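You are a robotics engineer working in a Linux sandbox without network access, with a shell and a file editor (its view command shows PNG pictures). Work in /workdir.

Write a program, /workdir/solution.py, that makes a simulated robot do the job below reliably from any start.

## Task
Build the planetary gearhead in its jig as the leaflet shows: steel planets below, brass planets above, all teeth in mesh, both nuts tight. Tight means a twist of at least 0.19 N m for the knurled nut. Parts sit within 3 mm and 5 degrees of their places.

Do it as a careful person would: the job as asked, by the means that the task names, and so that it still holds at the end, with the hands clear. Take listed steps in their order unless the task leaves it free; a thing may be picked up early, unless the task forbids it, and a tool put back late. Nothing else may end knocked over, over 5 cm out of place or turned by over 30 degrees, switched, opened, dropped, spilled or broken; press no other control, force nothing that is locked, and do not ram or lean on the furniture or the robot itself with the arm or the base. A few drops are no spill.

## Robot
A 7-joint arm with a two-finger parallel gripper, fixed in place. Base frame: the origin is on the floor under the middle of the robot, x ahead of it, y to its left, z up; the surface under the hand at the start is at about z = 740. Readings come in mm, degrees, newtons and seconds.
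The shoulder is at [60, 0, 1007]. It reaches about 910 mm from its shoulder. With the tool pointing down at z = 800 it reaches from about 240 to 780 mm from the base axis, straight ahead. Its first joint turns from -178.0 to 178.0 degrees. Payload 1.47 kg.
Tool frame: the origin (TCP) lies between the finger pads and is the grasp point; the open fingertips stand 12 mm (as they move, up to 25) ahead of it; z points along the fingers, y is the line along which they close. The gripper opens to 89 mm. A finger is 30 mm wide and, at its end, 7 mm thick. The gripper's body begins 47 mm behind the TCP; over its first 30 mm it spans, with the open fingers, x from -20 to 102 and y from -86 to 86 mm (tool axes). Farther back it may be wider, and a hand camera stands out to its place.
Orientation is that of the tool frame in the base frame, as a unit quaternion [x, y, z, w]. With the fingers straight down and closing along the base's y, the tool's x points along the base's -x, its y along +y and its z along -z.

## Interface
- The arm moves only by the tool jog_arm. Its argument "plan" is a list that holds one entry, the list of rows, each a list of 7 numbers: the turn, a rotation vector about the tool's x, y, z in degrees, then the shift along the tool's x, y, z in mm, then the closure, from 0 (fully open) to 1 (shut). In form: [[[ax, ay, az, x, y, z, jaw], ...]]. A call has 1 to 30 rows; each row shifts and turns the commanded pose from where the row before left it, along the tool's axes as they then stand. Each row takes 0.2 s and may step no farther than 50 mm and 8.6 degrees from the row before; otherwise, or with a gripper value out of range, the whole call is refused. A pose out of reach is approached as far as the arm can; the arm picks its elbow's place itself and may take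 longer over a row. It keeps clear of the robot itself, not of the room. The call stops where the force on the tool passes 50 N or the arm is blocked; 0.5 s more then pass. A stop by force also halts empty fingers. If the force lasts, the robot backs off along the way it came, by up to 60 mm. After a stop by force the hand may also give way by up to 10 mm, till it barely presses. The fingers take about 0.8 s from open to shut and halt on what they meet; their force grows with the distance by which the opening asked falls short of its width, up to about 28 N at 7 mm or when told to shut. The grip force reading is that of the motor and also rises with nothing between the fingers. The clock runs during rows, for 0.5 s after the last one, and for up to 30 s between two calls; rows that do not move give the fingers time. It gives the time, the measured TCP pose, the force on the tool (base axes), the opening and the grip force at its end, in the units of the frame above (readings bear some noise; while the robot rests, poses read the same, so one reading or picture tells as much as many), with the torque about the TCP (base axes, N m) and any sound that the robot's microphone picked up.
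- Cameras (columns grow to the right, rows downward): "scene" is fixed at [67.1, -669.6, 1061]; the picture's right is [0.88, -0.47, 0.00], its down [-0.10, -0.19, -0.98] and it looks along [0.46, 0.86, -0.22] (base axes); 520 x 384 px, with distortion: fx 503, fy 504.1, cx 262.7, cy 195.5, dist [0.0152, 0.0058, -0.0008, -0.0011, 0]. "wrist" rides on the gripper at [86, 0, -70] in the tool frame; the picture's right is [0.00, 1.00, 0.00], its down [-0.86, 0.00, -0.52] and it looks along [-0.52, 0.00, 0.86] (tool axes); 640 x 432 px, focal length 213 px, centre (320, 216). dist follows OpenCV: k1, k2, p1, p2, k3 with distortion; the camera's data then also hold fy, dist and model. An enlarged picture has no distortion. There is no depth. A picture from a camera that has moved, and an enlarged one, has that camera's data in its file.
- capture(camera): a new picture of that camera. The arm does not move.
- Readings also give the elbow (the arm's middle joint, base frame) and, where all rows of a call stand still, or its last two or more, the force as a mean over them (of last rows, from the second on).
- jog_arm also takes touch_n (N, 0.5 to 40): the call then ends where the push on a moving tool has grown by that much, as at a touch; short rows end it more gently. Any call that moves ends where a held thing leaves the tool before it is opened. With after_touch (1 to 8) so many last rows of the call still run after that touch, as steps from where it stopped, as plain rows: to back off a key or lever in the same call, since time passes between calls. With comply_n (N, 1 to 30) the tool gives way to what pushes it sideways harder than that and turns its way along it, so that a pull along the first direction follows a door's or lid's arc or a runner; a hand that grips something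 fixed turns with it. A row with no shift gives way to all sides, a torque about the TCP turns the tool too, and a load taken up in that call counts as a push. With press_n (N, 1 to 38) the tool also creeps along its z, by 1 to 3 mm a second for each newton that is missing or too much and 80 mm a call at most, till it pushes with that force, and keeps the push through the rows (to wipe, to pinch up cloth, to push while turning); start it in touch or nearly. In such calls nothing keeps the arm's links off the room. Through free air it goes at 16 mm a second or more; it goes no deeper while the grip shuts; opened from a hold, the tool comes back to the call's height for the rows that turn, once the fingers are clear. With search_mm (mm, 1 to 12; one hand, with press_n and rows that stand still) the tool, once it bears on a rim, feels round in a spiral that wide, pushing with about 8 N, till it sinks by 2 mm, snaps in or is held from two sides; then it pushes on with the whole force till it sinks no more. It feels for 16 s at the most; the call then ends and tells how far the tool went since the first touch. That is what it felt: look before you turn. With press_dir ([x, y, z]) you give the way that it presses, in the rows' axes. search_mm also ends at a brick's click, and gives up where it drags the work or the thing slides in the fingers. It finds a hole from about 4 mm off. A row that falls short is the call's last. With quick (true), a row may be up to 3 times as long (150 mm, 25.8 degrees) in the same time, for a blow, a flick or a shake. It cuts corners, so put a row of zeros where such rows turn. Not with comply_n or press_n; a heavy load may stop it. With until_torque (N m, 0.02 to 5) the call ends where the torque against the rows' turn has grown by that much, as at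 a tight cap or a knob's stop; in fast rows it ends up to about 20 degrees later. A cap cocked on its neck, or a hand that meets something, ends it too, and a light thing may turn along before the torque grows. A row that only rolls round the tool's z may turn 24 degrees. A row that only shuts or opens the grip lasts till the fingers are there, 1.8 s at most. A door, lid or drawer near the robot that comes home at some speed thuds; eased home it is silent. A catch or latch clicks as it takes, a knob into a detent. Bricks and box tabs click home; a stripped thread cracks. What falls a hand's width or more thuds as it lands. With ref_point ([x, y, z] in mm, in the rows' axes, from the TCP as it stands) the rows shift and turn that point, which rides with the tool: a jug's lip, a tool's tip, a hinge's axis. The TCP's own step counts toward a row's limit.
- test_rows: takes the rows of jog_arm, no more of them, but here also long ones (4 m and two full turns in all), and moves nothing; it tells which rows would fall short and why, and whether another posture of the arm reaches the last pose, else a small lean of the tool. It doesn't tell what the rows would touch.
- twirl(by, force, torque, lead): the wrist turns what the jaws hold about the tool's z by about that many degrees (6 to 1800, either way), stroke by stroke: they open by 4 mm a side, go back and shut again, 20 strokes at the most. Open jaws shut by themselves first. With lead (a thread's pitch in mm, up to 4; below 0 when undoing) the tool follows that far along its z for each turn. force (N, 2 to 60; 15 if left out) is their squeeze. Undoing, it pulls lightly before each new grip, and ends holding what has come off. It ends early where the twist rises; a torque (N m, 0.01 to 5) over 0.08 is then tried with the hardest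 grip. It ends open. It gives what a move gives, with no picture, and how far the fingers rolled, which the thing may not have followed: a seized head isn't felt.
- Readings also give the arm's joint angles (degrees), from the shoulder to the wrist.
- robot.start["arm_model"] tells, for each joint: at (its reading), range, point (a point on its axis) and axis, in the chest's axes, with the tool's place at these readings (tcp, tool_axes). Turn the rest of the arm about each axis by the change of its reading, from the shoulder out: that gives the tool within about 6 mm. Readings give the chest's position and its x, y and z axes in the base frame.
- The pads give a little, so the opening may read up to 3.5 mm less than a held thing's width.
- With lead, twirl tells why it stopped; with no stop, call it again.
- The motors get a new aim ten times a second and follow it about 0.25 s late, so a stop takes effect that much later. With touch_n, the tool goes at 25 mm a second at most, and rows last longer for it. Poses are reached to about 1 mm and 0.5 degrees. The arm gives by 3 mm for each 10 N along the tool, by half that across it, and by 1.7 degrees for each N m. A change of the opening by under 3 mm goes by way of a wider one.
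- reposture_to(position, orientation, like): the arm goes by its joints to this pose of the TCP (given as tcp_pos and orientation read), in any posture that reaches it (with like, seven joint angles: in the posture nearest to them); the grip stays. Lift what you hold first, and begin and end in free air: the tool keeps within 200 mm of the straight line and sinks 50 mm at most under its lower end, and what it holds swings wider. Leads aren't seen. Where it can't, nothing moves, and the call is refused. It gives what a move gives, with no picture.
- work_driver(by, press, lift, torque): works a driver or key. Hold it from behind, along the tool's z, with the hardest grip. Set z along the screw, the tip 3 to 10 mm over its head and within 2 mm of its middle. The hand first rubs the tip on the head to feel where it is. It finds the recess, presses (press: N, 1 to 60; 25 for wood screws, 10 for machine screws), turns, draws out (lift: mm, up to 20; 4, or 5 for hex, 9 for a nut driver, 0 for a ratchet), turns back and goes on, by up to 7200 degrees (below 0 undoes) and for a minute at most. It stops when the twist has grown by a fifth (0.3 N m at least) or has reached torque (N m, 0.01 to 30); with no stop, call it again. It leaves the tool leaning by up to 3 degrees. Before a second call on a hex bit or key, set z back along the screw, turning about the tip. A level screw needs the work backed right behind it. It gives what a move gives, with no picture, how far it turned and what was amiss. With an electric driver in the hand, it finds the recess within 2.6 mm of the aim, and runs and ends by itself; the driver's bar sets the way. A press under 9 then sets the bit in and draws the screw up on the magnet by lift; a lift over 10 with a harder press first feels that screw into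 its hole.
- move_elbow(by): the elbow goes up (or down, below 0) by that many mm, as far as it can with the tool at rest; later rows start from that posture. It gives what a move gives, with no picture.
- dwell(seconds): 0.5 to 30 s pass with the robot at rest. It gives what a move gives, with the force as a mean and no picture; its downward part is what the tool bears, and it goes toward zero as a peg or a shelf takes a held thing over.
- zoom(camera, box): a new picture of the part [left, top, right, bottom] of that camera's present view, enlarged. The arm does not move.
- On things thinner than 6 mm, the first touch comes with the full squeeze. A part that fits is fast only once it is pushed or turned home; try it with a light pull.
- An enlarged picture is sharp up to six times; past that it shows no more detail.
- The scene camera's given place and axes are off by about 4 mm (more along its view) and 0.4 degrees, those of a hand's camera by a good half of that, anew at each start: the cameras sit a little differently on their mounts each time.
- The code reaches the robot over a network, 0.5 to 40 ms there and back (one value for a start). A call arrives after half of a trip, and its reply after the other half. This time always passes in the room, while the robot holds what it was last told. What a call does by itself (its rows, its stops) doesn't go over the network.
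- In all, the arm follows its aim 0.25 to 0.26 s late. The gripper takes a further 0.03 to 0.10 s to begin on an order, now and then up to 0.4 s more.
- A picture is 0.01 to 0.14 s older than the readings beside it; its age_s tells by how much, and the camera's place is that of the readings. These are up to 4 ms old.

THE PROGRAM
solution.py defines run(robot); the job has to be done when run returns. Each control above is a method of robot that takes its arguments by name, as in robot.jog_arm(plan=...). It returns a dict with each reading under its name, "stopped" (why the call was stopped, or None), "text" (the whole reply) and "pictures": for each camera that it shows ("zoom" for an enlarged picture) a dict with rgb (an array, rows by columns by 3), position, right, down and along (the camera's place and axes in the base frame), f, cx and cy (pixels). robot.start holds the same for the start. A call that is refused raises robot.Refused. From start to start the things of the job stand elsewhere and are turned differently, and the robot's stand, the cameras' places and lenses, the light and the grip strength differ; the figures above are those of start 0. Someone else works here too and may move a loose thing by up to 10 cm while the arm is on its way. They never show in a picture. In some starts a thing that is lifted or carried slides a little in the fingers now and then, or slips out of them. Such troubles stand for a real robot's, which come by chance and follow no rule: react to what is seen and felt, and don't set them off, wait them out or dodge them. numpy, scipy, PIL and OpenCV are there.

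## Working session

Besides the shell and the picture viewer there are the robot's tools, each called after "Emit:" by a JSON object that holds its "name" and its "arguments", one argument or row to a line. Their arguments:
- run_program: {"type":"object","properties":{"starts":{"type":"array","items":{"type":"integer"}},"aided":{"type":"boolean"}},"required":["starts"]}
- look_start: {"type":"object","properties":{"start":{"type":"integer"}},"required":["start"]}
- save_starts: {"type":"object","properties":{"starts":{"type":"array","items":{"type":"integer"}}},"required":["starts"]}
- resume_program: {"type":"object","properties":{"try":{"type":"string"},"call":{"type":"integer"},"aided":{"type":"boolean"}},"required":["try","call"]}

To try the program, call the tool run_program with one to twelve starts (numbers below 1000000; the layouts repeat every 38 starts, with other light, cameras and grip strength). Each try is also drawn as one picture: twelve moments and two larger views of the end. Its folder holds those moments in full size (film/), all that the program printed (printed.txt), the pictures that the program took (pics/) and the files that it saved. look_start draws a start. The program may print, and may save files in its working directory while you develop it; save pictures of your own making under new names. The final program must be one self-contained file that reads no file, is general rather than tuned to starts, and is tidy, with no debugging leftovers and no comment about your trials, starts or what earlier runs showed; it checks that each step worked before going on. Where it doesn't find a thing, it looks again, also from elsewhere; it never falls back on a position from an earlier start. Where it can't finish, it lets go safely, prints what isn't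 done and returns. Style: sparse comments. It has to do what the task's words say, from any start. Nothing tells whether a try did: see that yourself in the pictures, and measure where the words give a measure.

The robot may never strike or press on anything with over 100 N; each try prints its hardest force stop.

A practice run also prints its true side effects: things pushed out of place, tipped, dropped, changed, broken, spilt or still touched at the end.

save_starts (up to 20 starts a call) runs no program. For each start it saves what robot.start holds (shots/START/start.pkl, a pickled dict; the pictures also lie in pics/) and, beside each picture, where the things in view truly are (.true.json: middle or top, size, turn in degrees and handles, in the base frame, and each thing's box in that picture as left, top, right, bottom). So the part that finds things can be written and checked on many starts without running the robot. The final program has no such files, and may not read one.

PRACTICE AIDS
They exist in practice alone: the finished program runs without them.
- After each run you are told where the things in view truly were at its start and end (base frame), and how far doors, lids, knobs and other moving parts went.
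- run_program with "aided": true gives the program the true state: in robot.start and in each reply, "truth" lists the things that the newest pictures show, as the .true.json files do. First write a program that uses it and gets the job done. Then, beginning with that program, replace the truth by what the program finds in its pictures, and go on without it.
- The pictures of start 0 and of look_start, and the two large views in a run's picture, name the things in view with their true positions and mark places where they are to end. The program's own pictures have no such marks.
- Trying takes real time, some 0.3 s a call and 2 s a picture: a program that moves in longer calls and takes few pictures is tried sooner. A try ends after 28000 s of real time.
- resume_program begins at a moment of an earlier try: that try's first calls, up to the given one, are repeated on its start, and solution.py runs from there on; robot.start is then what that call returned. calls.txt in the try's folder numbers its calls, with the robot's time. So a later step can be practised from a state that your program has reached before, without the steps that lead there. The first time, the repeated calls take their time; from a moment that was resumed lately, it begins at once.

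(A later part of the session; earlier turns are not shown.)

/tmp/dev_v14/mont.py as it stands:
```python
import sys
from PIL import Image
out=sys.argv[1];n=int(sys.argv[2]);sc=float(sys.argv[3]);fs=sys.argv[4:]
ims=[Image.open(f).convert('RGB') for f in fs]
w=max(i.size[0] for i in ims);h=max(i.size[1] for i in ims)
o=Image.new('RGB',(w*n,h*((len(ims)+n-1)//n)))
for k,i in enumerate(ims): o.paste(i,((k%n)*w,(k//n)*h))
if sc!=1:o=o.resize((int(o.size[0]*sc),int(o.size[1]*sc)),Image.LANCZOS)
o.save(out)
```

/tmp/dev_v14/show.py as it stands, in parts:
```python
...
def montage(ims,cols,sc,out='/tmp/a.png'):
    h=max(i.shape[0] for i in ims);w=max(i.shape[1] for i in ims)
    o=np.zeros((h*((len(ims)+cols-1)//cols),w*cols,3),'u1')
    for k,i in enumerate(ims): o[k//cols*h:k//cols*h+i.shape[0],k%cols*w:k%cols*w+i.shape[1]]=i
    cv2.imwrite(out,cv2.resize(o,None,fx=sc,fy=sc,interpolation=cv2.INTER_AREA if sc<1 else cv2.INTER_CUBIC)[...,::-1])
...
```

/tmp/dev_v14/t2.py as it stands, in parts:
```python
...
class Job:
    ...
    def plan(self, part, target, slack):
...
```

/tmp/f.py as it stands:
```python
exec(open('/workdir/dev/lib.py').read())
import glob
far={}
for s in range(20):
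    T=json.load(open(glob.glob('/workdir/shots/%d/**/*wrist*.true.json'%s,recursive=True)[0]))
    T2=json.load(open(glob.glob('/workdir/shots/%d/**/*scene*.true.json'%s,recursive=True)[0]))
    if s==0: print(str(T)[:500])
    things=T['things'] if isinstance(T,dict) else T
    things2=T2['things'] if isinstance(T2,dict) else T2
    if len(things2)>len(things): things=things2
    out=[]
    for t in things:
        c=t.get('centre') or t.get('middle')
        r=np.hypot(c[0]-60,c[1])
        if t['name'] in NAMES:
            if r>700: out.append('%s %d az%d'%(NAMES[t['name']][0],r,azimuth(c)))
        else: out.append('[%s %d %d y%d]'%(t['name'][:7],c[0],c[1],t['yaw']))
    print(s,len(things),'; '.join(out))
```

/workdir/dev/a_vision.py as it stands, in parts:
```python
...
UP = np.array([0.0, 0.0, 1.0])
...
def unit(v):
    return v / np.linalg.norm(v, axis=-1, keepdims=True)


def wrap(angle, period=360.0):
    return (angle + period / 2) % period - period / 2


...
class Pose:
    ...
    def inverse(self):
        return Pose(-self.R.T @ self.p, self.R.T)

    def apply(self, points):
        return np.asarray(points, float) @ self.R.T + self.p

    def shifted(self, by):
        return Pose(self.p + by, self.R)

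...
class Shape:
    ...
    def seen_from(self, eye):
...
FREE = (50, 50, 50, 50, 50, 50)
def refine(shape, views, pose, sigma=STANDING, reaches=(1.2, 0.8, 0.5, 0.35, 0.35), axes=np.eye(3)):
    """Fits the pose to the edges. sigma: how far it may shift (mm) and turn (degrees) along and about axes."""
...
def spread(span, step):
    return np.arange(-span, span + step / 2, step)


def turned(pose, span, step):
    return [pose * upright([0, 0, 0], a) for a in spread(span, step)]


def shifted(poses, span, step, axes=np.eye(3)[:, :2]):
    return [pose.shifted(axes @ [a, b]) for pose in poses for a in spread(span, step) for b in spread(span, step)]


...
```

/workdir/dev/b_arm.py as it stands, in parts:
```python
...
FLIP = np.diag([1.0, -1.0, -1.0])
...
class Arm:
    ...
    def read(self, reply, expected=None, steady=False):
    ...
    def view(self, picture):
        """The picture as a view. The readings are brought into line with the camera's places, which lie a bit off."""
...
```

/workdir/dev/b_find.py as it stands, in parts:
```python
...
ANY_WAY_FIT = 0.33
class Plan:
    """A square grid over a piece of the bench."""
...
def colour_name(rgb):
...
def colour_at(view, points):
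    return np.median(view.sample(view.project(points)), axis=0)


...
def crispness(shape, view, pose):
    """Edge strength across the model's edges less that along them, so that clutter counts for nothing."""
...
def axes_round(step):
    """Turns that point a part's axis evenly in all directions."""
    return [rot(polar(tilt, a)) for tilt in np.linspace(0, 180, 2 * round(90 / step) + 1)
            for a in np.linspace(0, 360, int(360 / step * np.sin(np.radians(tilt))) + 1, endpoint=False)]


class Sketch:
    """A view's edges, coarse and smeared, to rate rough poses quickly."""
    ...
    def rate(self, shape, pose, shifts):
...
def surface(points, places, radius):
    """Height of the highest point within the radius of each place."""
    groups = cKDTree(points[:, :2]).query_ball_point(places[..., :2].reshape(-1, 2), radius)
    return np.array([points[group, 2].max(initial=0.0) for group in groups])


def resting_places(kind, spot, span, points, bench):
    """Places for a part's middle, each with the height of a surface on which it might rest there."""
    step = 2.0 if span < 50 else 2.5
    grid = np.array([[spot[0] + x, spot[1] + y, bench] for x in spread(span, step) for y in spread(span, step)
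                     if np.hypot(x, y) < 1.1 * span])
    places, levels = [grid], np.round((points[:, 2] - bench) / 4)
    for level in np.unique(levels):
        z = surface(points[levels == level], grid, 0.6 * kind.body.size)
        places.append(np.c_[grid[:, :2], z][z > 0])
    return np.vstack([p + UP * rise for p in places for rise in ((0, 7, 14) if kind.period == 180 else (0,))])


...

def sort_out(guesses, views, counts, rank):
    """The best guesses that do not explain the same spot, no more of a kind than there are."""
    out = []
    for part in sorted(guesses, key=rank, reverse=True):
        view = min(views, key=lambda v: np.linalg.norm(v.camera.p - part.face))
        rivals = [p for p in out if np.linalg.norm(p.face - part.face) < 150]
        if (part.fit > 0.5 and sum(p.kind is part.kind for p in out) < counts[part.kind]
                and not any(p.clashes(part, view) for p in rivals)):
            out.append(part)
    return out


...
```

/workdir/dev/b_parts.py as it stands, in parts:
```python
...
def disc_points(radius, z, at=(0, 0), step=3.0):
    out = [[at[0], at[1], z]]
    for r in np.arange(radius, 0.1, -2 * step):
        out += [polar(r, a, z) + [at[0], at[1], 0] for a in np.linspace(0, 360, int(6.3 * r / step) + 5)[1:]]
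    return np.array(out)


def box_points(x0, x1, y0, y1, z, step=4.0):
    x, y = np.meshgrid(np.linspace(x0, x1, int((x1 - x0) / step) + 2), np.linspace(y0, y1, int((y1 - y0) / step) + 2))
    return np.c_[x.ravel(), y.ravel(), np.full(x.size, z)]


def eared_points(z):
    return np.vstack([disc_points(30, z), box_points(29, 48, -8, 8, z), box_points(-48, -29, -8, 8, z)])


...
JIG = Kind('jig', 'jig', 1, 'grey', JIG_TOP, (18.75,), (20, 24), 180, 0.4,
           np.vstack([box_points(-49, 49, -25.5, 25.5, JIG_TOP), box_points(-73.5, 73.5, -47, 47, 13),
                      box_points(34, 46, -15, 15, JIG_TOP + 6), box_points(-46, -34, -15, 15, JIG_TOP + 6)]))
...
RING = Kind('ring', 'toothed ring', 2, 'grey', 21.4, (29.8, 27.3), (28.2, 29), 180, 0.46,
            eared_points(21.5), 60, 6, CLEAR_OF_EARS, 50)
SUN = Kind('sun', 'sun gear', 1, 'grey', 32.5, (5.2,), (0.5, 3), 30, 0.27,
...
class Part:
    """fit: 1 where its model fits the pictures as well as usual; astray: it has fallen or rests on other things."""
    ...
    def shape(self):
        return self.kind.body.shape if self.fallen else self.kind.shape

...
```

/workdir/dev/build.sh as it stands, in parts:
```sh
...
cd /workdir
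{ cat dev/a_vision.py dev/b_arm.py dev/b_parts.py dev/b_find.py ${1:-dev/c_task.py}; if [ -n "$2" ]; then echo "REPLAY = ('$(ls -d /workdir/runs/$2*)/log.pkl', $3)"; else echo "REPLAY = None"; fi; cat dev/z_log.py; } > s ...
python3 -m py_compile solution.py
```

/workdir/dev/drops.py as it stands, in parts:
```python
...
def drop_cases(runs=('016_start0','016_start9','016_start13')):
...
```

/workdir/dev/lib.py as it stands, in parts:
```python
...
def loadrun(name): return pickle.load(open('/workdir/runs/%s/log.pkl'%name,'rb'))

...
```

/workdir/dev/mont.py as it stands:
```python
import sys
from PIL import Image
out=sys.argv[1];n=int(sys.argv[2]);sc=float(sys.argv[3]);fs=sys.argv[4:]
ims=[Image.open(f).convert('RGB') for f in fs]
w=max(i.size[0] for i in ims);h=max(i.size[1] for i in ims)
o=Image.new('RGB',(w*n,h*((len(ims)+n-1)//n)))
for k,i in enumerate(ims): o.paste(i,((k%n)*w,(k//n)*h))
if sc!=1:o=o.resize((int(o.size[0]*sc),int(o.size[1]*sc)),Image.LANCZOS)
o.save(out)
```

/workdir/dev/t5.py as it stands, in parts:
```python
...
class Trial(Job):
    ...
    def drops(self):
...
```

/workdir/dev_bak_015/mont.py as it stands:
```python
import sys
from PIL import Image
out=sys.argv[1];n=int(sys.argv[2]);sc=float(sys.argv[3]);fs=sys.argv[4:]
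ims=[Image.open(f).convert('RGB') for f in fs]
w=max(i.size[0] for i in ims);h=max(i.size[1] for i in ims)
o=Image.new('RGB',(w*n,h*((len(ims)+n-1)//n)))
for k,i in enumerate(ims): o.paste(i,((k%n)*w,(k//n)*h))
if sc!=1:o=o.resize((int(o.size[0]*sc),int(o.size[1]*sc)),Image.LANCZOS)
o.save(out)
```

```bash
cd /workdir; ls runs | tail -8; grep -n "ring\|press\|TROUBLE\|stage\|above" runs/017_start3/printed.txt | awk -F'[][]' '$2>=285 && $2<=420' | cut -c1-220
```

```text
016_start0
016_start13
016_start6
016_start9
017_start16
017_start19
017_start3
017_start6
118:[290] above [-0.47 -0.23  0.21] [-0.11  0.15  0.  ]
120:[297] stage [ 0.85  0.14 29.81] yaw -91.52 tilt 0.32 fit 0.74
123:[301] plan ring 0.22 0.15 -36 0 0
124:[303] before ring [ 682.85 -257.61  740.07] [-0.55  0.   -0.  ] 0.08 fit 1.15
126:[309] hold ring [-0.55  0.47 -0.  ] 0.98
127:[312] hand ring [-0.05 -0.08 -0.  ] [-0.11  0.04 -0.1 ] crisp 1.16 gap 60.0
128:[314] above [ 0.05  0.53 -0.16] [ 0.07  0.28 -0.  ]
129:[315] insert ring 19.24 [-0.11  0.49 19.24] [ 0.   0.5 -2.1] : the force on the tool changed b
130:[316] press {'comply_n': 1} 17.84 [ 0.45 -0.06 17.84] [-0.56  0.11  3.09] 
131:[317] press {'search_mm': 2} 16.74 [-0.42 -0.   16.74] [-0.5  -0.04  3.72] 
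132:[320] hand ring [ 0.24  0.08 -0.07] [-0.09  2.69 -0.07] crisp 1.16 gap 60.0
133:[321] above [-0.32 -0.42  0.13] [-2.05  1.94  0.  ]
134:[322] insert ring 19.14 [-0.44 -0.78 19.14] [ 0.  -0.5 -2. ] : the force on the tool changed b
135:[323] press {'comply_n': 1} 16.24 [-0.67 -0.5  16.24] [-0.67  0.45  2.94] 
136:[324] press {'comply_n': 1} 16.13 [-0.69 -0.45 16.13] [-0.43  1.23  3.53] 
137:[329] press {'search_mm': 2} 17.13 [-1.76 -0.52 17.13] [-0.73 -0.04  3.26]  it sank and bears again, or is h
138:[330] TROUBLE Trouble('the toothed ring would not go in') 
140:[336] TRUTH set down ring [([540.0, 100.0, 805.0], 0), ([490.0, -91.0, 751.0], 0)]
141:[340] stage [-0.36  0.85 29.8 ] yaw -92.85 tilt 1.23 fit 0.55
143:[344] plan ring 0.16 0.08 0 0 0
144:[346] before ring [490.81 -92.35 740.06] [-0.01 -0.27 -0.  ] 0.02 fit 1.46
146:[350] hold ring [-0.05  0.31 -0.  ] 1.35
147:[353] hand ring [0.03 0.   0.  ] [-0.    0.08  0.01] crisp 0.94 gap 59.9
148:[355] above [-0.33 -0.22 -0.26] [-0.26 -0.03  0.  ]
149:[356] insert ring 17.74 [-0.04 -0.4  17.74] [-0.6 -0.2 -0.9] : the force on the tool changed b
150:[357] press {'comply_n': 1} 16.74 [-0.55 -0.15 16.74] [-1.07  0.08  3.51] 
151:[358] press {'search_mm': 2} 16.44 [-0.85 -0.39 16.44] [-0.2   0.76  3.86] 
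152:[361] hand ring [ 0.19 -0.04 -0.01] [ 0.14 -1.02  0.01] crisp 0.83 gap 59.9
153:[362] above [ 0.3  -0.14  0.05] [ 0.76 -0.17  0.  ]
154:[363] insert ring 43.84 [-0.13 -0.06 43.84] [ 0.4 -0.6 -2.2]  the force on the tool changed by
155:[364] press {'comply_n': 1} 28.04 [-0.23  0.06 28.04] [-0.37  0.04 -1.03] 
156:[365] press {'comply_n': 1} 10.84 [-0.23  0.34 10.84] [-0.27  0.42 -1.28] 
157:[366] press {'comply_n': 1} 0.05 [0.15 0.46 0.05] [-0.83 -0.35  1.5 ] 
158:[367] hand ring [-0.46  0.03 -0.02] [-0.03  0.19 -0.11] crisp 0.9 gap 59.9
159:[373] stage [-0.04  0.78 29.8 ] yaw -93.04 tilt 1.26 fit 0.59
160:[373] inspect ring [0.03 0.3  0.25] yaw -0.06 tilt 0.2 fit 1.2
```

```bash
cd /workdir; for r in runs/01[4-7]_start*; do echo $r; grep -A3 "insert ring" $r/printed.txt | grep "insert ring\|press" | cut -c1-160; done; cat dev/lib.py dev/test_any.py dev/show.py
```

```text
runs/014_start0
[167] insert ring -0.53 [ 0.47 -0.02 -0.53] [ 0.2  0.4 -0.8] : the force on the tool changed b
[284] insert ring -0.2 [ 0.02 -0.57 -0.2 ] [-0.2 -0.7 -2.2] : the force on the tool changed b
runs/014_start1
[172] insert ring -0.09 [-0.34  0.03 -0.09] [-0.2  0.1 -2.2] : the force on the tool changed b
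runs/014_start6
[193] insert ring -0.02 [-0.02  0.51 -0.02] [ 0.9  0.4 -2.1] : the force on the tool changed b
[400] insert ring 17.82 [ 0.2   0.51 17.82] [ 0.1  0.4 -1.7] : the force on the tool changed b
[401] insert ring 17.13 [-0.28  0.5  17.13] [-0.87 -0.02  3.95] 
[402] insert ring 0.23 [-0.    0.02  0.23] [-0.75 -1.25  3.5 ]  it sank and bears again, or is h
runs/014_start9
[207] insert ring 0.11 [-0.04  0.42  0.11] [-0.6  0.3 -0.4] : the force on the tool changed b
[323] insert ring -0.35 [-0.09  0.52 -0.35] [ 0.5 -0.4 -3. ] : the force on the tool changed b
runs/015_start3
runs/015_start5
[190] insert ring 0.06 [-0.13  0.37  0.06] [-0.2  0.1 -1.4] : the force on the tool changed b
[305] insert ring 18.33 [ 0.08 -0.07 18.33] [ 0.5 -0.2 -2. ] : the force on the tool changed b
[306] press {'comply_n': 1} 17.14 [ 0.26  0.35 17.14] [-0.34  0.23  3.37] 
[307] press {'search_mm': 2} 17.04 [-0.58 -0.24 17.04] [0.48 0.78 3.98]  it sank and bears again, or is h
[314] insert ring 39.0 [-0.51  1.03 39.  ] [ 1.3  1.5 -1.8]  the force on the tool changed by
[315] press {'comply_n': 1} 30.1 [-0.92  0.52 30.1 ] [-0.21 -0.44  0.98] 
[316] press {'comply_n': 1} 15.8 [-1.35  0.99 15.8 ] [ 0.28 -1.23 -1.01] 
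[317] press {'comply_n': 1} -0.6 [-0.65  1.49 -0.6 ] [ 0.03 -0.63  0.23] 
runs/015_start6
[188] insert ring -0.44 [ 0.46  0.13 -0.44] [-0.2 -0.3  0.6] : the force on the tool changed b
[329] insert ring -0.19 [-0.23 -0.35 -0.19] [-0.1  0.8 -1.8] : the force on the tool changed b
runs/015_start8
[203] insert ring -0.46 [-0.56  0.37 -0.46] [ 0.3  0.4 -2.4] : the force on the tool changed b
[324] insert ring 19.24 [-0.46  0.31 19.24] [-0.6  0.2 -2.7] : the force on the tool changed b
[325] press {'comply_n': 1} -0.16 [ 0.29  0.7  -0.16] [-1.35 -0.07  0.16] 
runs/016_start0
runs/016_start13
runs/016_start6
[141] insert ring -0.67 [ 0.6  -0.75 -0.67] [-0.6 -0.7 -1.5] : the force on the tool changed b
[183] insert ring -0.78 [ 0.14 -0.62 -0.78] [ 0.  -0.4 -1.2] : the force on the tool changed b
runs/016_start9
runs/017_start16
[270] insert ring 19.27 [-0.08 -1.01 19.27] [ 0.3  0.6 -2.3] : the force on the tool changed b
[271] press {'comply_n': 1} 18.87 [ 0.01 -1.25 18.87] [-0.47 -0.31  3.76] 
[276] press {'search_mm': 2} -0.53 [-1.58 -0.81 -0.53] [-1.15 -0.61  1.05]  it sank and bears again, or is h
[419] insert ring -0.61 [-0.04 -0.02 -0.61] [-0.2 -0.3 -2.6] : the force on the tool changed b
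runs/017_start19
[235] insert ring -0.98 [-0.41  0.81 -0.98] [ 0.5  0.2 -2.2] : the force on the tool changed b
[465] insert ring -0.98 [ 0.1   0.49 -0.98] [ 0.4 -0.1 -2.6] : the force on the tool changed b
runs/017_start3
[201] insert ring 65.86 [ 0.59 -0.08 65.86] [-1.3  0.9 -1.3]  the force on the tool changed by
[202] press {'comply_n': 1} 49.16 [-1.01 -0.08 49.16] [-0.82 -0.12 -0.67] 
[203] press {'comply_n': 1} 23.66 [-1.31  0.02 23.66] [ 0.34  0.03 -2.01] 
[204] press {'comply_n': 1} 0.35 [-0.52  0.36  0.35] [ 0.12  0.01 -1.67] 
[315] insert ring 19.24 [-0.11  0.49 19.24] [ 0.   0.5 -2.1] : the force on the tool changed b
[316] press {'comply_n': 1} 17.84 [ 0.45 -0.06 17.84] [-0.56  0.11  3.09] 
[317] press {'search_mm': 2} 16.74 [-0.42 -0.   16.74] [-0.5  -0.04  3.72] 
[322] insert ring 19.14 [-0.44 -0.78 19.14] [ 0.  -0.5 -2. ] : the force on the tool changed b
[323] press {'comply_n': 1} 16.24 [-0.67 -0.5  16.24] [-0.67  0.45  2.94] 
[324] press {'comply_n': 1} 16.13 [-0.69 -0.45 16.13] [-0.43  1.23  3.53] 
[329] press {'search_mm': 2} 17.13 [-1.76 -0.52 17.13] [-0.73 -0.04  3.26]  it sank and bears again, or is h
[356] insert ring 17.74 [-0.04 -0.4  17.74] [-0.6 -0.2 -0.9] : the force on the tool changed b
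[357] press {'comply_n': 1} 16.74 [-0.55 -0.15 16.74] [-1.07  0.08  3.51] 
[358] press {'search_mm': 2} 16.44 [-0.85 -0.39 16.44] [-0.2   0.76  3.86] 
[363] insert ring 43.84 [-0.13 -0.06 43.84] [ 0.4 -0.6 -2.2]  the force on the tool changed by
[364] press {'comply_n': 1} 28.04 [-0.23  0.06 28.04] [-0.37  0.04 -1.03] 
[365] press {'comply_n': 1} 10.84 [-0.23  0.34 10.84] [-0.27  0.42 -1.28] 
[366] press {'comply_n': 1} 0.05 [0.15 0.46 0.05] [-0.83 -0.35  1.5 ] 
runs/017_start6
[213] insert ring -0.47 [ 0.17 -0.96 -0.47] [-0.7  0.4 -1.5] : the force on the tool changed b
import json,time
exec(open('/workdir/dev/show.py').read().split("if __name__")[0])
for f in ('b_arm','b_parts','b_find'): exec(open('/workdir/dev/%s.py'%f).read())
np.set_printoptions(precision=2,suppress=True,linewidth=220)
NAMES = {'output housing': ('housing', 0), 'output carrier': ('output', 90), 'middle carrier': ('middle', 90), 'sun gear': ('sun', 15),
         'steel planet gear': ('steel', 0), 'brass planet gear': ('brass', 0), 'toothed ring': ('ring', 0), 'input cover': ('cover', 0), 'knurled nut': ('nut', 0)}
def truth(L,n=0): return [(NAMES[t['name']][0],np.array(t['centre'][:2]),t['yaw']+NAMES[t['name']][1]) for t in L[n][2]['truth'] if t['name'] in NAMES]
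def zooms(L):
    st=L[0][2];off=np.array(st['pictures']['wrist']['position'])-Pose(st['tcp_pos'],Rotation.from_quat(st['orientation']).as_matrix()).apply(CAMERA)
    return [(n,View(picture(L,n),np.zeros(6))) for n in range(1,len(L)) if L[n][0]=='zoom' and L[n][1]['camera']=='wrist']
def loadrun(name): return pickle.load(open('/workdir/runs/%s/log.pkl'%name,'rb'))

KINDS={k.name:k for k in PARTS+(JIG,STAND)}
def tcp_at(L,n):
    while isinstance(L[n][2],str) or 'tcp_pos' not in L[n][2]: n-=1
    o=L[n][2];return Pose(o['tcp_pos'],Rotation.from_quat(o['orientation']).as_matrix())
def fit_view(L,f,n=None):
    """view n with the same correction as the logged fit f"""
    v0=View(picture(L,f[2]),np.zeros(6));true=Pose(f[3],f[4])
    if n is None: v0.camera=true;return v0
    v=View(picture(L,n),np.zeros(6))
    st=L[0][2];off=np.array(st['pictures']['wrist']['position'])-tcp_at(L,0).apply(CAMERA)
    m=v0.told.shifted(-off).inverse()*true
    v.camera=v.told.shifted(-off)*m
    return v
def prev_zoom(L,n):
    n-=1
    while L[n][0]!='zoom': n-=1
    return n
exec(open('/workdir/dev/drops.py').read())
C=drop_cases();ims=[];rng=np.random.default_rng(0)
sel=[int(a) for a in sys.argv[1:]] or range(len(C))
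OTH={'carrier stand':STAND}
def things_of(c):
    L,F=loadrun(c['run']) if things_of.r!=c['run'] else things_of.d
    things_of.r,things_of.d=c['run'],(L,F)
    jig=[f for f in F if f[0]=='sweep'][0];out=[Part(JIG,Pose(jig[5],jig[6]))]
    st=[f for f in F if f[0]=='stock' and f[1]=='stand']
    for t in c['truth']:
        p=np.array(t['centre'],float)+c['off']
        if t['name'] in NAMES and t['tilt']<3 and np.linalg.norm(p-c['centre'])>3:
            k=KINDS[NAMES[t['name']][0]];out.append(Part(k,upright(p-UP*t['size'][2]/2,t['yaw']+NAMES[t['name']][1])))
        if t['name']=='carrier stand':
            best=[Pose(upright(p-UP*12,t['yaw']+a).apply([38,-8,0]),rot_z(t['yaw']+a)) for a in (0,90,180,270)]
            out.append(Part(STAND,max(best,key=lambda q:sum(rate(STAND.shape,v,[q],1.0)[0] for v in c['views']))))
    return out
things_of.r=None
for i in sel:
    c=C[i];k=c['kind'];t=time.time();things=things_of(c);bench=things[0].pose.p[2]
    spot=c['centre']+np.r_[np.random.default_rng(i).uniform(-14,14,2),0];spot[2]=bench+12
    p=recognise_any_way(c['views'],k,spot,26,things,bench)
    up=[q.fit for q in recognise(c['views'][:2],[k],bench)+recognise(c['views'][:2],[k],bench+8,(),True) if np.linalg.norm((q.face-c['centre'])[:2])<30 and q.pose.p[2]>bench-3]
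    print(i,k.name,'tilt %d/%.1f'%(c['tilt'],p.pose.tilt),p.pose.apply(UP*k.height/2)-c['centre'],'low %.1f'%(p.pose.apply(k.body.points)[:,2].min()-bench),'fit %.2f'%p.fit,'upright %.2f'%max(up+[0]),'%.1fs'%(time.time()-t),flush=True)
    v=c['views'][0];im=bright(v.rgb);P=k.body.shape.seen_from(p.pose.inverse().apply(v.camera.p))[0]
    for q in v.project(p.pose.apply(P)): cv2.circle(im,tuple(int(x) for x in np.round(q*16)),8,(255,0,0),-1,cv2.LINE_AA,4)
    im=crop(v,c['centre'],max(k.radius,k.height/2)*1.3+4,256,im);cv2.putText(im,'%d'%i,(4,16),0,.55,(255,255,0),2);ims.append(im)
montage(ims,7,1,'/tmp/a%d.png'%(sel[0]%2))
# usage: show.py run_dir [cols scale] [tags or call numbers...]  -> /tmp/a.png with overlays
import sys,pickle
exec(open('/workdir/dev/a_vision.py').read())
def load(run):
    import glob
    d=glob.glob('/workdir/runs/%s*'%run)[0]
    return pickle.load(open(d+'/log.pkl','rb'))
def picture(L,n):
    p=list(L[n][2]['pictures'].values())[-1];return dict(p,rgb=cv2.imdecode(p['rgb'],1) if n else p['rgb'])
def overlay(im,v,kind,pose,col=(255,0,0)):
    P,_,_=SHAPES[kind].seen_from(pose.inverse().apply(v.camera.p))
    for q in v.project(pose.apply(P)): cv2.circle(im,tuple(int(x) for x in np.round(q*16)),10,col,-1,cv2.LINE_AA,4)
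def montage(ims,cols,sc,out='/tmp/a.png'):
    h=max(i.shape[0] for i in ims);w=max(i.shape[1] for i in ims)
    o=np.zeros((h*((len(ims)+cols-1)//cols),w*cols,3),'u1')
    for k,i in enumerate(ims): o[k//cols*h:k//cols*h+i.shape[0],k%cols*w:k%cols*w+i.shape[1]]=i
    cv2.imwrite(out,cv2.resize(o,None,fx=sc,fy=sc,interpolation=cv2.INTER_AREA if sc<1 else cv2.INTER_CUBIC)[...,::-1])
bright=lambda im:(255*(im/255)**.7).astype('u1')
if __name__=='__main__':
    L,F=load(sys.argv[1]);cols,sc=int(sys.argv[2]),float(sys.argv[3]);sel=sys.argv[4:]
    ns=[n for n in range(1,len(L)) if not isinstance(L[n][2],str) and L[n][2]['pictures']]
    def want(n):
        for s in sel:
            if s[0].isdigit():
                a=[int(x) for x in s.split('-')]
                if a[0]<=n<=a[-1]: return True
            elif any(f[2]==n and s in f[0]+' '+f[1] for f in F): return True
        return not sel
    ims=[]
    for n in filter(want,ns):
        p=picture(L,n);im=bright(p['rgb']);v=View(p,np.zeros(6));t=str(n)
        for f in F:
            if f[2]==n:
                v.camera=Pose(f[3],f[4]);overlay(im,v,f[1],Pose(f[5],f[6]));t+=' '+f[0]+' '+f[1]
        if im.shape[1]==640 and p['f']>220: im=im[:,80:560].copy()
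        cv2.putText(im,t[:40],(4,18),0,.6,(255,255,0),2);ims.append(im)
    print(len(ims));montage(ims,cols,sc)
```

```bash
cd /workdir; cat > /tmp/ph.py <<'E'
exec(open('/workdir/dev/lib.py').read())
import re,glob
for r in ['015_start5','015_start6','015_start8','017_start16','017_start19','017_start3','017_start6']:
    L,F=loadrun(r)
    txt=open('/workdir/runs/%s/printed.txt'%r).read()
    h=[f for f in F if f[0]=='placed' and f[1]=='housing'][-1];base=Pose(h[5],h[6])
    for m in re.finditer(r'\[(\d+)\] insert ring (\S+)',txt):
        n=int(m.group(1))
        st=[f for f in F if f[0]=='stage' and f[2]<n]
        last=max(f[2] for f in st);st=[f for f in st if f[2]==last]
        car=Pose(st[0][5],st[0][6]);turn=car.yaw-base.yaw
        pl=[Pose(f[5],f[6]) for f in st[1:]]
        pl+= [Pose(f[5],f[6]) for f in F if f[0]=='placed' and f[2]==last and f[1] in('steel','brass')]
        print(r,n,m.group(2),'turn %.1f'%turn,'car off',(car.apply(UP*(20.4 if st[0][1]=='middle' else 52.2))-base.p)[:2],'tilt %.1f'%car.tilt,'phase',[round(float(wrap(p.yaw-(base.yaw-2*turn),30)),1) for p in pl], 'R',[round(float(np.linalg.norm((p.p-base.p)[:2])),1) for p in pl])
E
OMP_NUM_THREADS=1 python3 /tmp/ph.py
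```

```text
015_start5 190 0.06 turn 23.9 car off [-0.12 -0.22] tilt 0.4 phase [0.9, 7.3, 2.0] R [16.5, 17.1, 17.0]
015_start5 305 18.33 turn 154.8 car off [ 0.87 -0.66] tilt 0.3 phase [6.6, 6.8, 3.9] R [16.6, 18.0, 16.1]
015_start5 314 39.0 turn 154.8 car off [ 0.87 -0.66] tilt 0.3 phase [6.6, 6.8, 3.9] R [16.6, 18.0, 16.1]
015_start6 188 -0.44 turn -99.2 car off [ 0.34 -0.08] tilt 0.7 phase [-8.0, -1.9, 0.2] R [16.7, 16.5, 17.2]
015_start6 329 -0.19 turn -213.2 car off [-0.33 -0.07] tilt 0.5 phase [0.4, 0.7, 0.9] R [16.8, 17.0, 16.3]
015_start8 203 -0.46 turn 24.9 car off [ 0.44 -0.15] tilt 0.5 phase [3.1, 1.8, 1.2] R [16.7, 16.6, 17.2]
015_start8 324 19.24 turn 8.1 car off [0.74 0.87] tilt 0.7 phase [3.5, 2.4, -0.6] R [15.6, 17.0, 17.4]
017_start16 270 19.27 turn -109.8 car off [-0.47 -0.75] tilt 0.8 phase [-9.8, 2.8, -12.0] R [17.6, 16.4, 16.7]
017_start16 419 -0.61 turn -107.1 car off [-0.01 -0.18] tilt 0.2 phase [-1.1, 0.9, 0.9] R [16.9, 16.6, 16.6]
017_start19 235 -0.98 turn 24.7 car off [-0.45  0.79] tilt 0.7 phase [-0.1, -0.1, 2.5] R [15.8, 17.0, 17.2]
017_start19 465 -0.98 turn 134.3 car off [1.07 0.27] tilt 1.1 phase [2.9, 4.5, 1.5] R [17.5, 16.9, 15.9]
017_start3 201 65.86 turn -98.3 car off [0.75 0.38] tilt 0.4 phase [-6.9, -1.1, 2.7] R [16.0, 16.8, 17.4]
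017_start3 315 19.24 turn -91.5 car off [0.81 0.18] tilt 0.3 phase [3.0, 2.4, 0.8] R [16.6, 16.3, 17.6]
017_start3 322 19.14 turn -91.5 car off [0.81 0.18] tilt 0.3 phase [3.0, 2.4, 0.8] R [16.6, 16.3, 17.6]
017_start3 356 17.74 turn -92.9 car off [-0.4   0.89] tilt 1.2 phase [3.4, -12.5, -4.7] R [17.5, 16.2, 16.3]
017_start3 363 43.84 turn -92.9 car off [-0.4   0.89] tilt 1.2 phase [3.4, -12.5, -4.7] R [17.5, 16.2, 16.3]
017_start6 213 -0.47 turn -97.4 car off [ 0.37 -0.14] tilt 0.2 phase [-2.4, 1.3, 2.1] R [16.7, 16.5, 17.1]
```

```bash
cd /workdir; for r in runs/01[4-7]_start*; do echo == $r; grep -n "TROUBLE\|TRUTH dropped\|DROPS\|scan\|real " $r/printed.txt | cut -c1-190 | head -40; done
```

```text
== runs/014_start0
165:real 1610 s
== runs/014_start1
65:[181] TROUBLE the arm fell short of its aim (None)
66:[185] TROUBLE the arm fell short of its aim (None)
67:[189] TROUBLE the arm fell short of its aim (None)
68:[193] TROUBLE the arm fell short of its aim (None)
69:[197] TROUBLE the arm fell short of its aim (None)
71:real 425 s
== runs/014_start6
112:[263] TROUBLE the brass planet would not go in
216:[461] TROUBLE the sun gear would not go in
224:[481] TROUBLE the arm fell short of its aim (stopped in row 13: the held thing left the tool; the commanded pose is now the measured one)
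226:real 2595 s
== runs/014_start9
192:real 1838 s
== runs/015_start3
19:[77] TROUBLE the output carrier slipped out of the fingers
41:real 1038 s, cpu 486
== runs/015_start5
147:[353] TROUBLE the input cover is no longer where it was
164:[380] TROUBLE the input cover would not go in
208:real 2342 s, cpu 129
== runs/015_start6
149:[381] TROUBLE the input cover slipped out of the fingers
172:[441] TROUBLE the knurled nut slipped out of the fingers
181:[480] TROUBLE the knurled nut is no longer where it was
186:[487] TROUBLE the knurled nut is no longer where it was
191:[494] TROUBLE the knurled nut is no longer where it was
196:[501] TROUBLE the knurled nut is no longer where it was
219:[575] TROUBLE the knurled nut slipped out of the fingers
239:real 2260 s, cpu 352
== runs/015_start8
52:[146] TROUBLE the steel planet is no longer where it was
161:[392] TROUBLE the input cover slipped out of the fingers
217:real 4227 s, cpu 154
== runs/016_start0
121:real 1163 s, cpu 80
== runs/016_start13
32:[168] TROUBLE the brass planet is no longer where it was
34:[170] TROUBLE the brass planet is no longer where it was
36:[172] TROUBLE the brass planet is no longer where it was
42:[197] TROUBLE the brass planet is no longer where it was
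44:[199] TROUBLE the brass planet is no longer where it was
46:[201] TROUBLE the brass planet is no longer where it was
56:[237] TROUBLE the brass planet is no longer where it was
58:[239] TROUBLE the brass planet is no longer where it was
60:[241] TROUBLE the brass planet is no longer where it was
82:real 811 s, cpu 71
== runs/016_start6
17:[69] TROUBLE the toothed ring is no longer where it was
24:[87] TROUBLE the toothed ring slipped out of the fingers
118:real 1906 s, cpu 155
== runs/016_start9
40:[189] TROUBLE the middle carrier is no longer where it was
42:[191] TROUBLE the middle carrier is no longer where it was
44:[193] TROUBLE the middle carrier is no longer where it was
56:[228] TROUBLE the arm fell short of its aim (out of reach)
58:[234] TROUBLE the arm fell short of its aim (out of reach)
59:[235] TROUBLE the arm fell short of its aim (out of reach)
60:[236] TROUBLE the arm fell short of its aim (out of reach)
61:[237] TROUBLE the arm fell short of its aim (out of reach)
62:[238] TROUBLE the arm fell short of its aim (out of reach)
63:[239] TROUBLE the arm fell short of its aim (out of reach)
95:[365] TROUBLE the arm fell short of its aim (out of reach)
96:[366] TROUBLE the arm fell short of its aim (out of reach)
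97:[367] TROUBLE the arm fell short of its aim (out of reach)
103:real 941 s, cpu 73
== runs/017_start16
4:[39] DROPS {'output': 45, 'steel': 60, 'nut': 'jig'}
19:[80] TRUTH dropped output [([511.0, 366.0, 756.0], 71)]
20:[81] TROUBLE Trouble('the output carrier slipped out of the fingers') 
22:[94] scan output [508.37 367.96 752.32] 43.62 [515.96 362.87 753.63] tilt 70.21 fit 0.68
43:[146] TRUTH dropped steel [([604.0, -226.0, 750.0], 90), ([597.0, -312.0, 746.0], 0), ([525.0, -297.0, 746.0], 0)]
44:[147] TROUBLE Trouble('the steel planet slipped out of the fingers') 
46:[160] scan steel [ 605.4  -222.69  752.32] 27.64 [ 603.61 -226.83  749.96] tilt 88.51 fit 1.0
190:[486] TRUTH dropped nut [([488.0, 153.0, 753.0], 90), ([670.0, -348.0, 750.0], 0)]
191:[487] TROUBLE Trouble('the knurled nut slipped out of the fingers') 
193:[500] scan nut [488.43 153.11 752.32] 31.1 [488.16 151.9  752.91] tilt 89.8 fit 1.06
198:[508] TROUBLE Trouble('the knurled nut slipped out of the fingers') 
199:[510] TROUBLE Trouble('the arm fell short of its aim (stopped in row 3: the held thing left the tool; the commanded pose is now the measured one)') 
201:[523] scan nut [489.7  153.61 752.32] 31.1 [490.92 150.99 753.02] tilt 88.94 fit 1.07
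214:[554] TROUBLE Trouble('the knurled nut slipped out of the fingers') 
252:real 2530 s, cpu 265
== runs/017_start19
4:[39] DROPS {'middle': 60, 'ring': 'jig', 'brass': 60}
64:[178] TRUTH dropped ring [([630.0, -144.0, 803.0], 44), ([442.0, -279.0, 751.0], 0)]
65:[179] TROUBLE Trouble('the toothed ring slipped out of the fingers') 
67:[192] scan ring [ 578.57 -153.73  752.83] 42.23 [ 596.56 -118.07  790.95] tilt 80.89 fit 0.38
68:[200] scan ring [639.55 -99.17 814.87] 52 [ 629.54 -143.81  803.26] tilt 44.08 fit 1.1
92:[257] TRUTH dropped middle [([500.0, -23.0, 758.0], 48)]
93:[258] TROUBLE Trouble('the middle carrier slipped out of the fingers') 
96:[271] scan middle [502.49 -23.93 751.83] 36.63 [496.61 -19.35 753.91] tilt 47.84 fit 0.92
130:[354] TRUTH dropped brass [([519.0, -38.0, 750.0], 90), ([522.0, -175.0, 746.0], 0), ([451.0, -84.0, 746.0], 0)]
131:[355] TROUBLE Trouble('the brass planet slipped out of the fingers') 
133:[368] scan brass [520.09 -32.77 751.83] 27.64 [518.52 -36.9  749.28] tilt 88.33 fit 0.99
212:[532] TROUBLE Trouble('the input cover is no longer where it was') 
272:real 3888 s, cpu 1008
== runs/017_start3
4:[39] DROPS {'nut': 60, 'steel': 'jig'}
29:[103] TRUTH dropped steel [([390.0, -100.0, 746.0], 0), ([534.0, -178.0, 746.0], 0), ([463.0, 122.0, 746.0], 180)]
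30:[104] TROUBLE Trouble('the steel planet slipped out of the fingers') 
138:[330] TROUBLE Trouble('the toothed ring would not go in') 
196:[475] TRUTH dropped nut [([611.0, -118.0, 751.0], 56), ([743.0, -34.0, 750.0], 0)]
197:[476] TROUBLE Trouble('the knurled nut slipped out of the fingers') 
200:[491] scan nut [ 610.59 -119.35  752.07] 31.1 [ 611.42 -119.29  751.64] tilt 57.03 fit 1.01
247:real 2866 s, cpu 198
== runs/017_start6
5:[41] DROPS {'sun': 50, 'brass': 'jig'}
52:[147] TROUBLE Trouble('the steel planet slipped out of the fingers') 
99:[258] TRUTH dropped brass [([603.0, 76.0, 754.0], 0), ([759.0, -218.0, 746.0], 0), ([442.0, 64.0, 746.0], 0)]
100:[259] TROUBLE Trouble('the brass planet slipped out of the fingers') 
102:[272] scan brass [424.11 -58.31 752.2 ] 27.64 [424.11 -58.31 758.2 ] tilt 0.0 fit 0.0
104:[282] scan brass [640.07  99.51 835.23] 52 [651.53  62.96 796.62] tilt 79.6 fit 0.59
107:[284] TROUBLE Trouble('the brass planet is no longer where it was') 
110:[301] scan brass [640.07  99.51 835.21] 52 [652.54 135.   805.2 ] tilt 80.7 fit 0.63
113:[303] TROUBLE Trouble('the brass planet is no longer where it was') 
117:[322] scan brass [640.07  99.51 835.28] 52 [652.89 137.23 805.95] tilt 81.44 fit 0.62
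120:[324] TROUBLE Trouble('the brass planet is no longer where it was') 
124:[343] scan brass [422.17 -56.66 752.2 ] 27.64 [422.17 -56.66 758.2 ] tilt 0.0 fit 0.0
125:[351] scan brass [640.07  99.51 835.23] 52 [653.17  60.25 806.75] tilt 79.08 fit 0.62
128:[353] TROUBLE Trouble('the brass planet is no longer where it was') 
131:[370] scan brass [640.07  99.51 835.18] 52 [652.07 134.49 806.82] tilt 81.49 fit 0.64
134:[372] TROUBLE Trouble('the brass planet is no longer where it was') 
138:[391] scan brass [426.   -56.83 752.2 ] 27.64 [426.   -56.83 758.2 ] tilt 0.0 fit 0.0
140:[401] scan brass [640.07  99.51 835.13] 52 [653.26 135.48 810.05] tilt 85.93 fit 0.62
143:[403] TROUBLE Trouble('the brass planet is no longer where it was') 
159:real 1464 s, cpu 465
```

```bash
cd /workdir; rm -rf dev_bak_017; cp -r dev dev_bak_017; python3 - <<'E'
import re
def sub(f,a,b,n=1):
    s=open(f).read();assert s.count(a)>=1,(f,a);open(f,'w').write(s.replace(a,b) if n==0 else s.replace(a,b,n))
f='dev/b_parts.py'
sub(f,'''def eared_points(z):
    return np.vstack([disc_points(30, z), box_points(29, 48, -8, 8, z), box_points(-48, -29, -8, 8, z)])''',
'''def eared_points(z, hole=0.0):
    points = np.vstack([disc_points(30, z), box_points(29, 48, -8, 8, z), box_points(-48, -29, -8, 8, z)])
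    return points[np.hypot(points[:, 0], points[:, 1]) >= hole]''')
sub(f,'eared_points(21.5), 60, 6','eared_points(21.5, 23), 60, 6')
sub(f,'box_points(-73.5, 73.5, -47, 47, 13)','box_points(-73.5, 73.5, -47, 47, 9)')
f='dev/b_find.py'
s=open(f).read()
a=s.index('def resting_places(');b=s.index('def sort_out(')
s=s[:a]+'''class Relief:
    """The upper surface of the known things about a spot."""

    def __init__(self, things, spot, bench):
        self.spot, self.bench, self.plan = spot, bench, Plan(spot - 160, spot + 160, 2.0)
        self.points = np.vstack([p.tops for p in things])
        swollen = surface(self.points, self.plan.xy, 3.6).reshape(self.plan.xy.shape[:2])
        self.heights = np.maximum(cv2.erode(swollen, cv2.getStructuringElement(cv2.MORPH_ELLIPSE, (5, 5))), bench)

    def over(self, points):
        column, row = np.clip(np.round((points[:, :2] - self.plan.xy[0, 0]) / self.plan.step), 0, 159).astype(int).T
        return points[:, 2] - self.heights[row, column]

    def open_to(self, view, points):
        rays = unit(view.camera.p - points)
        return np.all([self.over(points + d * rays) > -1 for d in range(6, 120, 3)], axis=0)

    def clear_views(self, views, shape, pose):
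        """The views in which little of the shape is hidden; failing that, the best one."""
        shares = [self.open_to(v, pose.apply(shape.seen_from(pose.inverse().apply(v.camera.p))[0])).mean() for v in views]
        return [view for view, share in zip(views, shares) if share >= min(0.75, max(shares))]

    def resting_places(self, kind, span):
        """Places for a part's middle, each with the height of a surface on which it might rest there."""
        steps = spread(span, 2.0 if span < 50 else 2.5)
        grid = np.array([[*(self.spot[:2] + (x, y)), self.bench] for x in steps for y in steps if np.hypot(x, y) < 1.1 * span])
        places, levels = [grid], np.round((self.points[:, 2] - self.bench) / 4)
        for level in np.unique(levels):
            z = surface(self.points[levels == level], grid, 0.6 * kind.body.size)
            places.append(np.c_[grid[:, :2], z][z > 0])
        return np.vstack([p + UP * rise for p in places for rise in ((0, 7, 14) if kind.period == 180 else (0,))])


def rough_poses(views, kind, span, relief):
    """Some distinct guesses at the place and axis of a part that may lie any way up."""
    body, spot = kind.body, relief.spot
    sketches, places = [Sketch(view, spot) for view in views], relief.resting_places(kind, span)
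    seen = np.array([relief.open_to(view, places + UP * 0.8 * body.size) for view in views])
    weights, room = seen / np.maximum(seen.sum(0), 1) ** 0.75, relief.over(places)
    rough, out = [], []
    for R in axes_round(np.clip(250 / body.size, 9, 18)):
        rise = -((body.round_points - body.middle) @ R[2]).min()
        pose, free = Pose(spot - R @ body.middle, R), np.flatnonzero((room + rise > -2) & seen.any(0))
        for batch in np.array_split(free, len(free) // 1500 + 1):
            shifts = places[batch] + UP * rise - spot
            score = sum(w[batch] * sketch.rate(body.lathe, pose, shifts) for w, sketch in zip(weights, sketches))
            rough.append((score.max(), Part(kind, pose.shifted(shifts[score.argmax()]))))
    for _, part in sorted(rough, key=lambda guess: -guess[0]):
        if len(out) < 6 + span // 4 and not any(
                p.pose.R[:, 2] @ part.pose.R[:, 2] > 0.94 and np.linalg.norm(p.middle - part.middle) < 6 for p in out):
            out.append(part)
    return [part.pose for part in out]


def recognise_any_way(views, kind, span, relief):
    """Rated guesses at a part in any attitude, on the bench or on the known things."""
    body, out = kind.body, []
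    for pose in rough_poses(views, kind, span, relief):
        clear = relief.clear_views(views, body.lathe, pose)
        pose = refine(body.lathe, clear, pose, (9, 9, 4, 9, 9, 9), (3.0, 2.0, 1.2, 0.8))[0]
        pose = max(turned(pose, kind.period / 2, 3), key=lambda p: sum(rate(body.shape, v, [p], 0.3) for v in clear))
        pose = refine(body.shape, clear, pose, FREE, (1.2, 0.8, 0.5))[0]
        if kind.either_way and pose.tilt > 90:
            pose = pose * Pose(2 * body.middle, FLIP)
        fit = sum(crispness(body.shape, v, pose) for v in clear) / max(len(clear), 1.3) / ANY_WAY_FIT
        points, inner = pose.apply(body.points), pose.apply(0.85 * (body.shape.points - body.middle) + body.middle)
        if (points[:, 2].min() > relief.bench - 3.5 and np.mean(relief.over(points) < -3) < 0.2
                and np.mean([colour_name(colour_at(v, inner)) == kind.colour for v in clear]) >= 0.25):
            out.append(Part(kind, pose, fit, True))
    return out


'''+s[b:]
open(f,'w').write(s)
E
sed -i 's/p=recognise_any_way(c\[.views.\],k,spot,26,things,bench)/p=max(recognise_any_way(c["views"],k,26,Relief(things,spot,bench)),key=lambda p:p.fit+0.1*(not p.fallen),default=Part(k,Pose(spot),0.))/' dev/test_any.py
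cat dev/drops.py; (OMP_NUM_THREADS=1 timeout 550 python3 dev/test_any.py $(seq 0 2 29) > /tmp/e0.txt 2>&1 &) ; OMP_NUM_THREADS=1 timeout 550 python3 dev/test_any.py $(seq 1 2 29) > /tmp/e1.txt 2>&1; sleep 20; cat /tmp/e0.txt /tmp/e1.txt | sort -n
```

```text
exec(open('/workdir/dev/lib.py').read())
def drop_cases(runs=('016_start0','016_start9','016_start13')):
    out=[]
    for r in runs:
        L,F=loadrun(r)
        for f in F:
            if f[0]=='drop':
                v0=View(picture(L,f[2]),np.zeros(6));m=v0.told.inverse()*Pose(f[3],f[4]);mount=np.r_[m.p,rotvec(m.R)]
                ns=[f[2]]
                while len(ns)<4: ns.insert(0,prev_zoom(L,ns[0]))
                views=[View(picture(L,n),mount) for n in ns]
                st=L[0][2];off=np.array(st['pictures']['wrist']['position'])-tcp_at(L,0).apply(CAMERA)
                out.append(dict(run=r,n=f[2],kind=KINDS[f[1]],centre=f[5]+off,tilt=Pose(f[5],f[6]).yaw%360,views=views,off=off,truth=L[f[2]][2]['truth']))
    return out
def crop(v,c,r,size=240,im=None):
    im=bright(v.rgb) if im is None else im
    q=v.project(c);s=r*v.f/v.depth(c);k=size/2/s
    return cv2.warpAffine(im,np.array([[k,0,size/2-k*q[0]],[0,k,size/2-k*q[1]]]),(size,size),flags=cv2.INTER_CUBIC)
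0 sun tilt 101/94.0 [-0.26  1.77 -0.96] low -1.2 fit 0.69 upright 0.00 10.0s
1 output tilt 0/2.1 [ 0.37 -0.49  0.04] low 23.8 fit 1.06 upright 0.00 28.6s
2 steel tilt 180/5.6 [0.29 0.78 0.12] low -0.6 fit 0.66 upright 1.58 7.1s
3 nut tilt 89/88.4 [0.26 0.39 0.01] low 0.5 fit 0.98 upright 0.00 8.5s
4 middle tilt 180/178.0 [ 0.44  0.13 -1.6 ] low -1.7 fit 0.98 upright 0.60 19.6s
5 brass tilt 89/83.1 [ 0.4  -0.01  1.73] low 1.6 fit 0.95 upright 0.00 6.9s
6 steel tilt 0/3.0 [0.63 0.37 0.72] low 24.4 fit 0.70 upright 1.54 7.2s
7 brass tilt 89/85.5 [ 0.51  0.38 -1.29] low -1.2 fit 0.92 upright 0.00 6.6s
8 nut tilt 180/179.1 [-0.38  0.23 -0.04] low -0.4 fit 1.07 upright 0.66 8.3s
9 steel tilt 180/1.5 [-0.09  0.11  0.  ] low -0.1 fit 0.69 upright 1.56 7.0s
10 brass tilt 180/0.9 [ 0.34 -0.15  0.58] low 0.6 fit 0.75 upright 1.37 8.3s
11 cover tilt 23/22.9 [0.58 0.48 0.46] low 0.1 fit 1.34 upright 0.56 42.8s
12 housing tilt 46/45.5 [-0.04 -0.13 -0.47] low -2.0 fit 1.17 upright 0.56 68.4s
13 sun tilt 101/92.0 [ 1.03  0.41 -0.02] low -0.2 fit 0.87 upright 0.00 10.1s
14 output tilt 85/85.0 [-0.03 -0.4  -0.13] low -0.4 fit 1.01 upright 0.00 30.6s
15 steel tilt 89/89.7 [ 0.63 -0.61 -0.35] low 0.3 fit 1.00 upright 0.00 6.4s
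16 nut tilt 180/179.7 [0.04 0.11 0.17] low 0.1 fit 1.00 upright 0.63 8.1s
17 nut tilt 89/88.6 [ 0.17  0.05 -0.05] low 0.7 fit 0.99 upright 0.00 8.5s
18 steel tilt 89/88.7 [ 0.3   0.3  -0.24] low 0.4 fit 0.93 upright 0.00 6.2s
19 brass tilt 180/0.7 [ 0.7  -0.04  0.63] low 0.9 fit 0.73 upright 1.38 6.9s
20 ring tilt 24/23.7 [-0.1  -0.35  0.06] low 0.2 fit 1.25 upright 0.33 60.0s
21 sun tilt 101/98.4 [-0.94  0.64  0.94] low 1.1 fit 0.83 upright 0.00 12.2s
23 steel tilt 0/1.2 [-0.5   0.18  0.59] low 24.6 fit 0.72 upright 1.57 7.3s
25 middle tilt 134/130.7 [0.15 0.01 0.44] low -0.7 fit 0.85 upright 0.40 21.1s
27 nut tilt 180/179.3 [-0.74  0.22  0.11] low -0.1 fit 1.09 upright 0.62 8.1s
29 housing tilt 89/98.1 [-55.68   0.58  26.75] low 10.2 fit 0.46 upright 0.00 58.7s
```

```bash
cd /workdir; cat /tmp/e0.txt /tmp/e1.txt | sort -n | tail -9; ps aux | grep test_any | head; grep -n "class Relief\|def rough_poses\|def recognise_any_way" dev/b_find.py; grep -n "recognise_any_way" dev/c_task.py
```

```text
21 sun tilt 101/98.4 [-0.94  0.64  0.94] low 1.1 fit 0.83 upright 0.00 12.2s
22 output tilt 72/71.9 [ 0.35 -0.01  0.29] low 8.6 fit 0.93 upright 0.00 40.8s
23 steel tilt 0/1.2 [-0.5   0.18  0.59] low 24.6 fit 0.72 upright 1.57 7.3s
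24 nut tilt 89/87.2 [-0.03 -0.44  0.67] low 1.3 fit 1.00 upright 0.00 8.2s
25 middle tilt 134/130.7 [0.15 0.01 0.44] low -0.7 fit 0.85 upright 0.40 21.1s
26 steel tilt 0/77.6 [-31.21  -6.89  52.34] low 55.9 fit 0.45 upright 1.56 7.6s
27 nut tilt 180/179.3 [-0.74  0.22  0.11] low -0.1 fit 1.09 upright 0.62 8.1s
28 ring tilt 29/25.1 [ 1.91  0.35 -2.29] low 4.0 fit 0.44 upright 0.00 91.0s
29 housing tilt 89/98.1 [-55.68   0.58  26.75] low 10.2 fit 0.46 upright 0.00 58.7s
agent     6051  0.0  0.0   4320  2648 ?        S    23:23   0:00 grep test_any
163:class Relief:
196:def rough_poses(views, kind, span, relief):
217:def recognise_any_way(views, kind, span, relief):
203:        part = recognise_any_way(views, kind, spot, span, things, self.bench)
```

```bash
cd /workdir; mkdir -p /tmp/old && for f in lib drops test_any show; do sed 's#/workdir/dev/#/tmp/old/#g' dev_bak_017/$f.py > /tmp/old/$f.py; done; cp dev_bak_017/[ab]_*.py /tmp/old/; (OMP_NUM_THREADS=1 timeout 500 python3 /tmp/old/test_any.py 29 26 28 > /tmp/e0.txt 2>&1 &) ; OMP_NUM_THREADS=1 timeout 500 python3 dev/test_any.py 26 28 29 > /tmp/e1.txt 2>&1; sleep 15; cat /tmp/e0.txt; echo; cat /tmp/e1.txt; python3 dev/mont.py /tmp/a.png 1 1 /tmp/a0.png /tmp/a1.png
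```

```text
29 housing tilt 89/98.1 [-55.68   0.58  26.75] low 10.2 fit 0.46 upright 0.00 64.4s
26 steel tilt 0/71.3 [-6.57 -3.95 34.46] low 37.7 fit 0.45 upright 1.56 7.1s
28 ring tilt 29/25.1 [ 1.91  0.35 -2.29] low 4.0 fit 0.44 upright 0.00 91.6s

26 steel tilt 0/77.6 [-31.21  -6.89  52.34] low 55.9 fit 0.45 upright 1.56 6.3s
28 ring tilt 29/25.1 [ 1.91  0.35 -2.29] low 4.0 fit 0.44 upright 0.00 95.2s
29 housing tilt 89/98.1 [-55.68   0.58  26.75] low 10.2 fit 0.46 upright 0.00 66.1s
```

```bash
cd /workdir; cat > /tmp/v.py <<'E'
exec(open('/workdir/dev/drops.py').read())
C=drop_cases();ims=[]
for i in (26,28,29):
    c=C[i];print(i,c['run'],c['kind'].name,c['centre'],c['tilt'])
    ims+=[cv2.resize(bright(v.rgb),(400,270),interpolation=cv2.INTER_AREA) for v in c['views']]
montage(ims,4,1)
E
python3 /tmp/v.py
```

```text
26 016_start13 steel [535.7  55.2 754. ] 0.0
28 016_start13 ring [471.7 267.2 771. ] 29.999999999999996
29 016_start13 housing [637.7 456.2 770. ] 89.99999999999999
```

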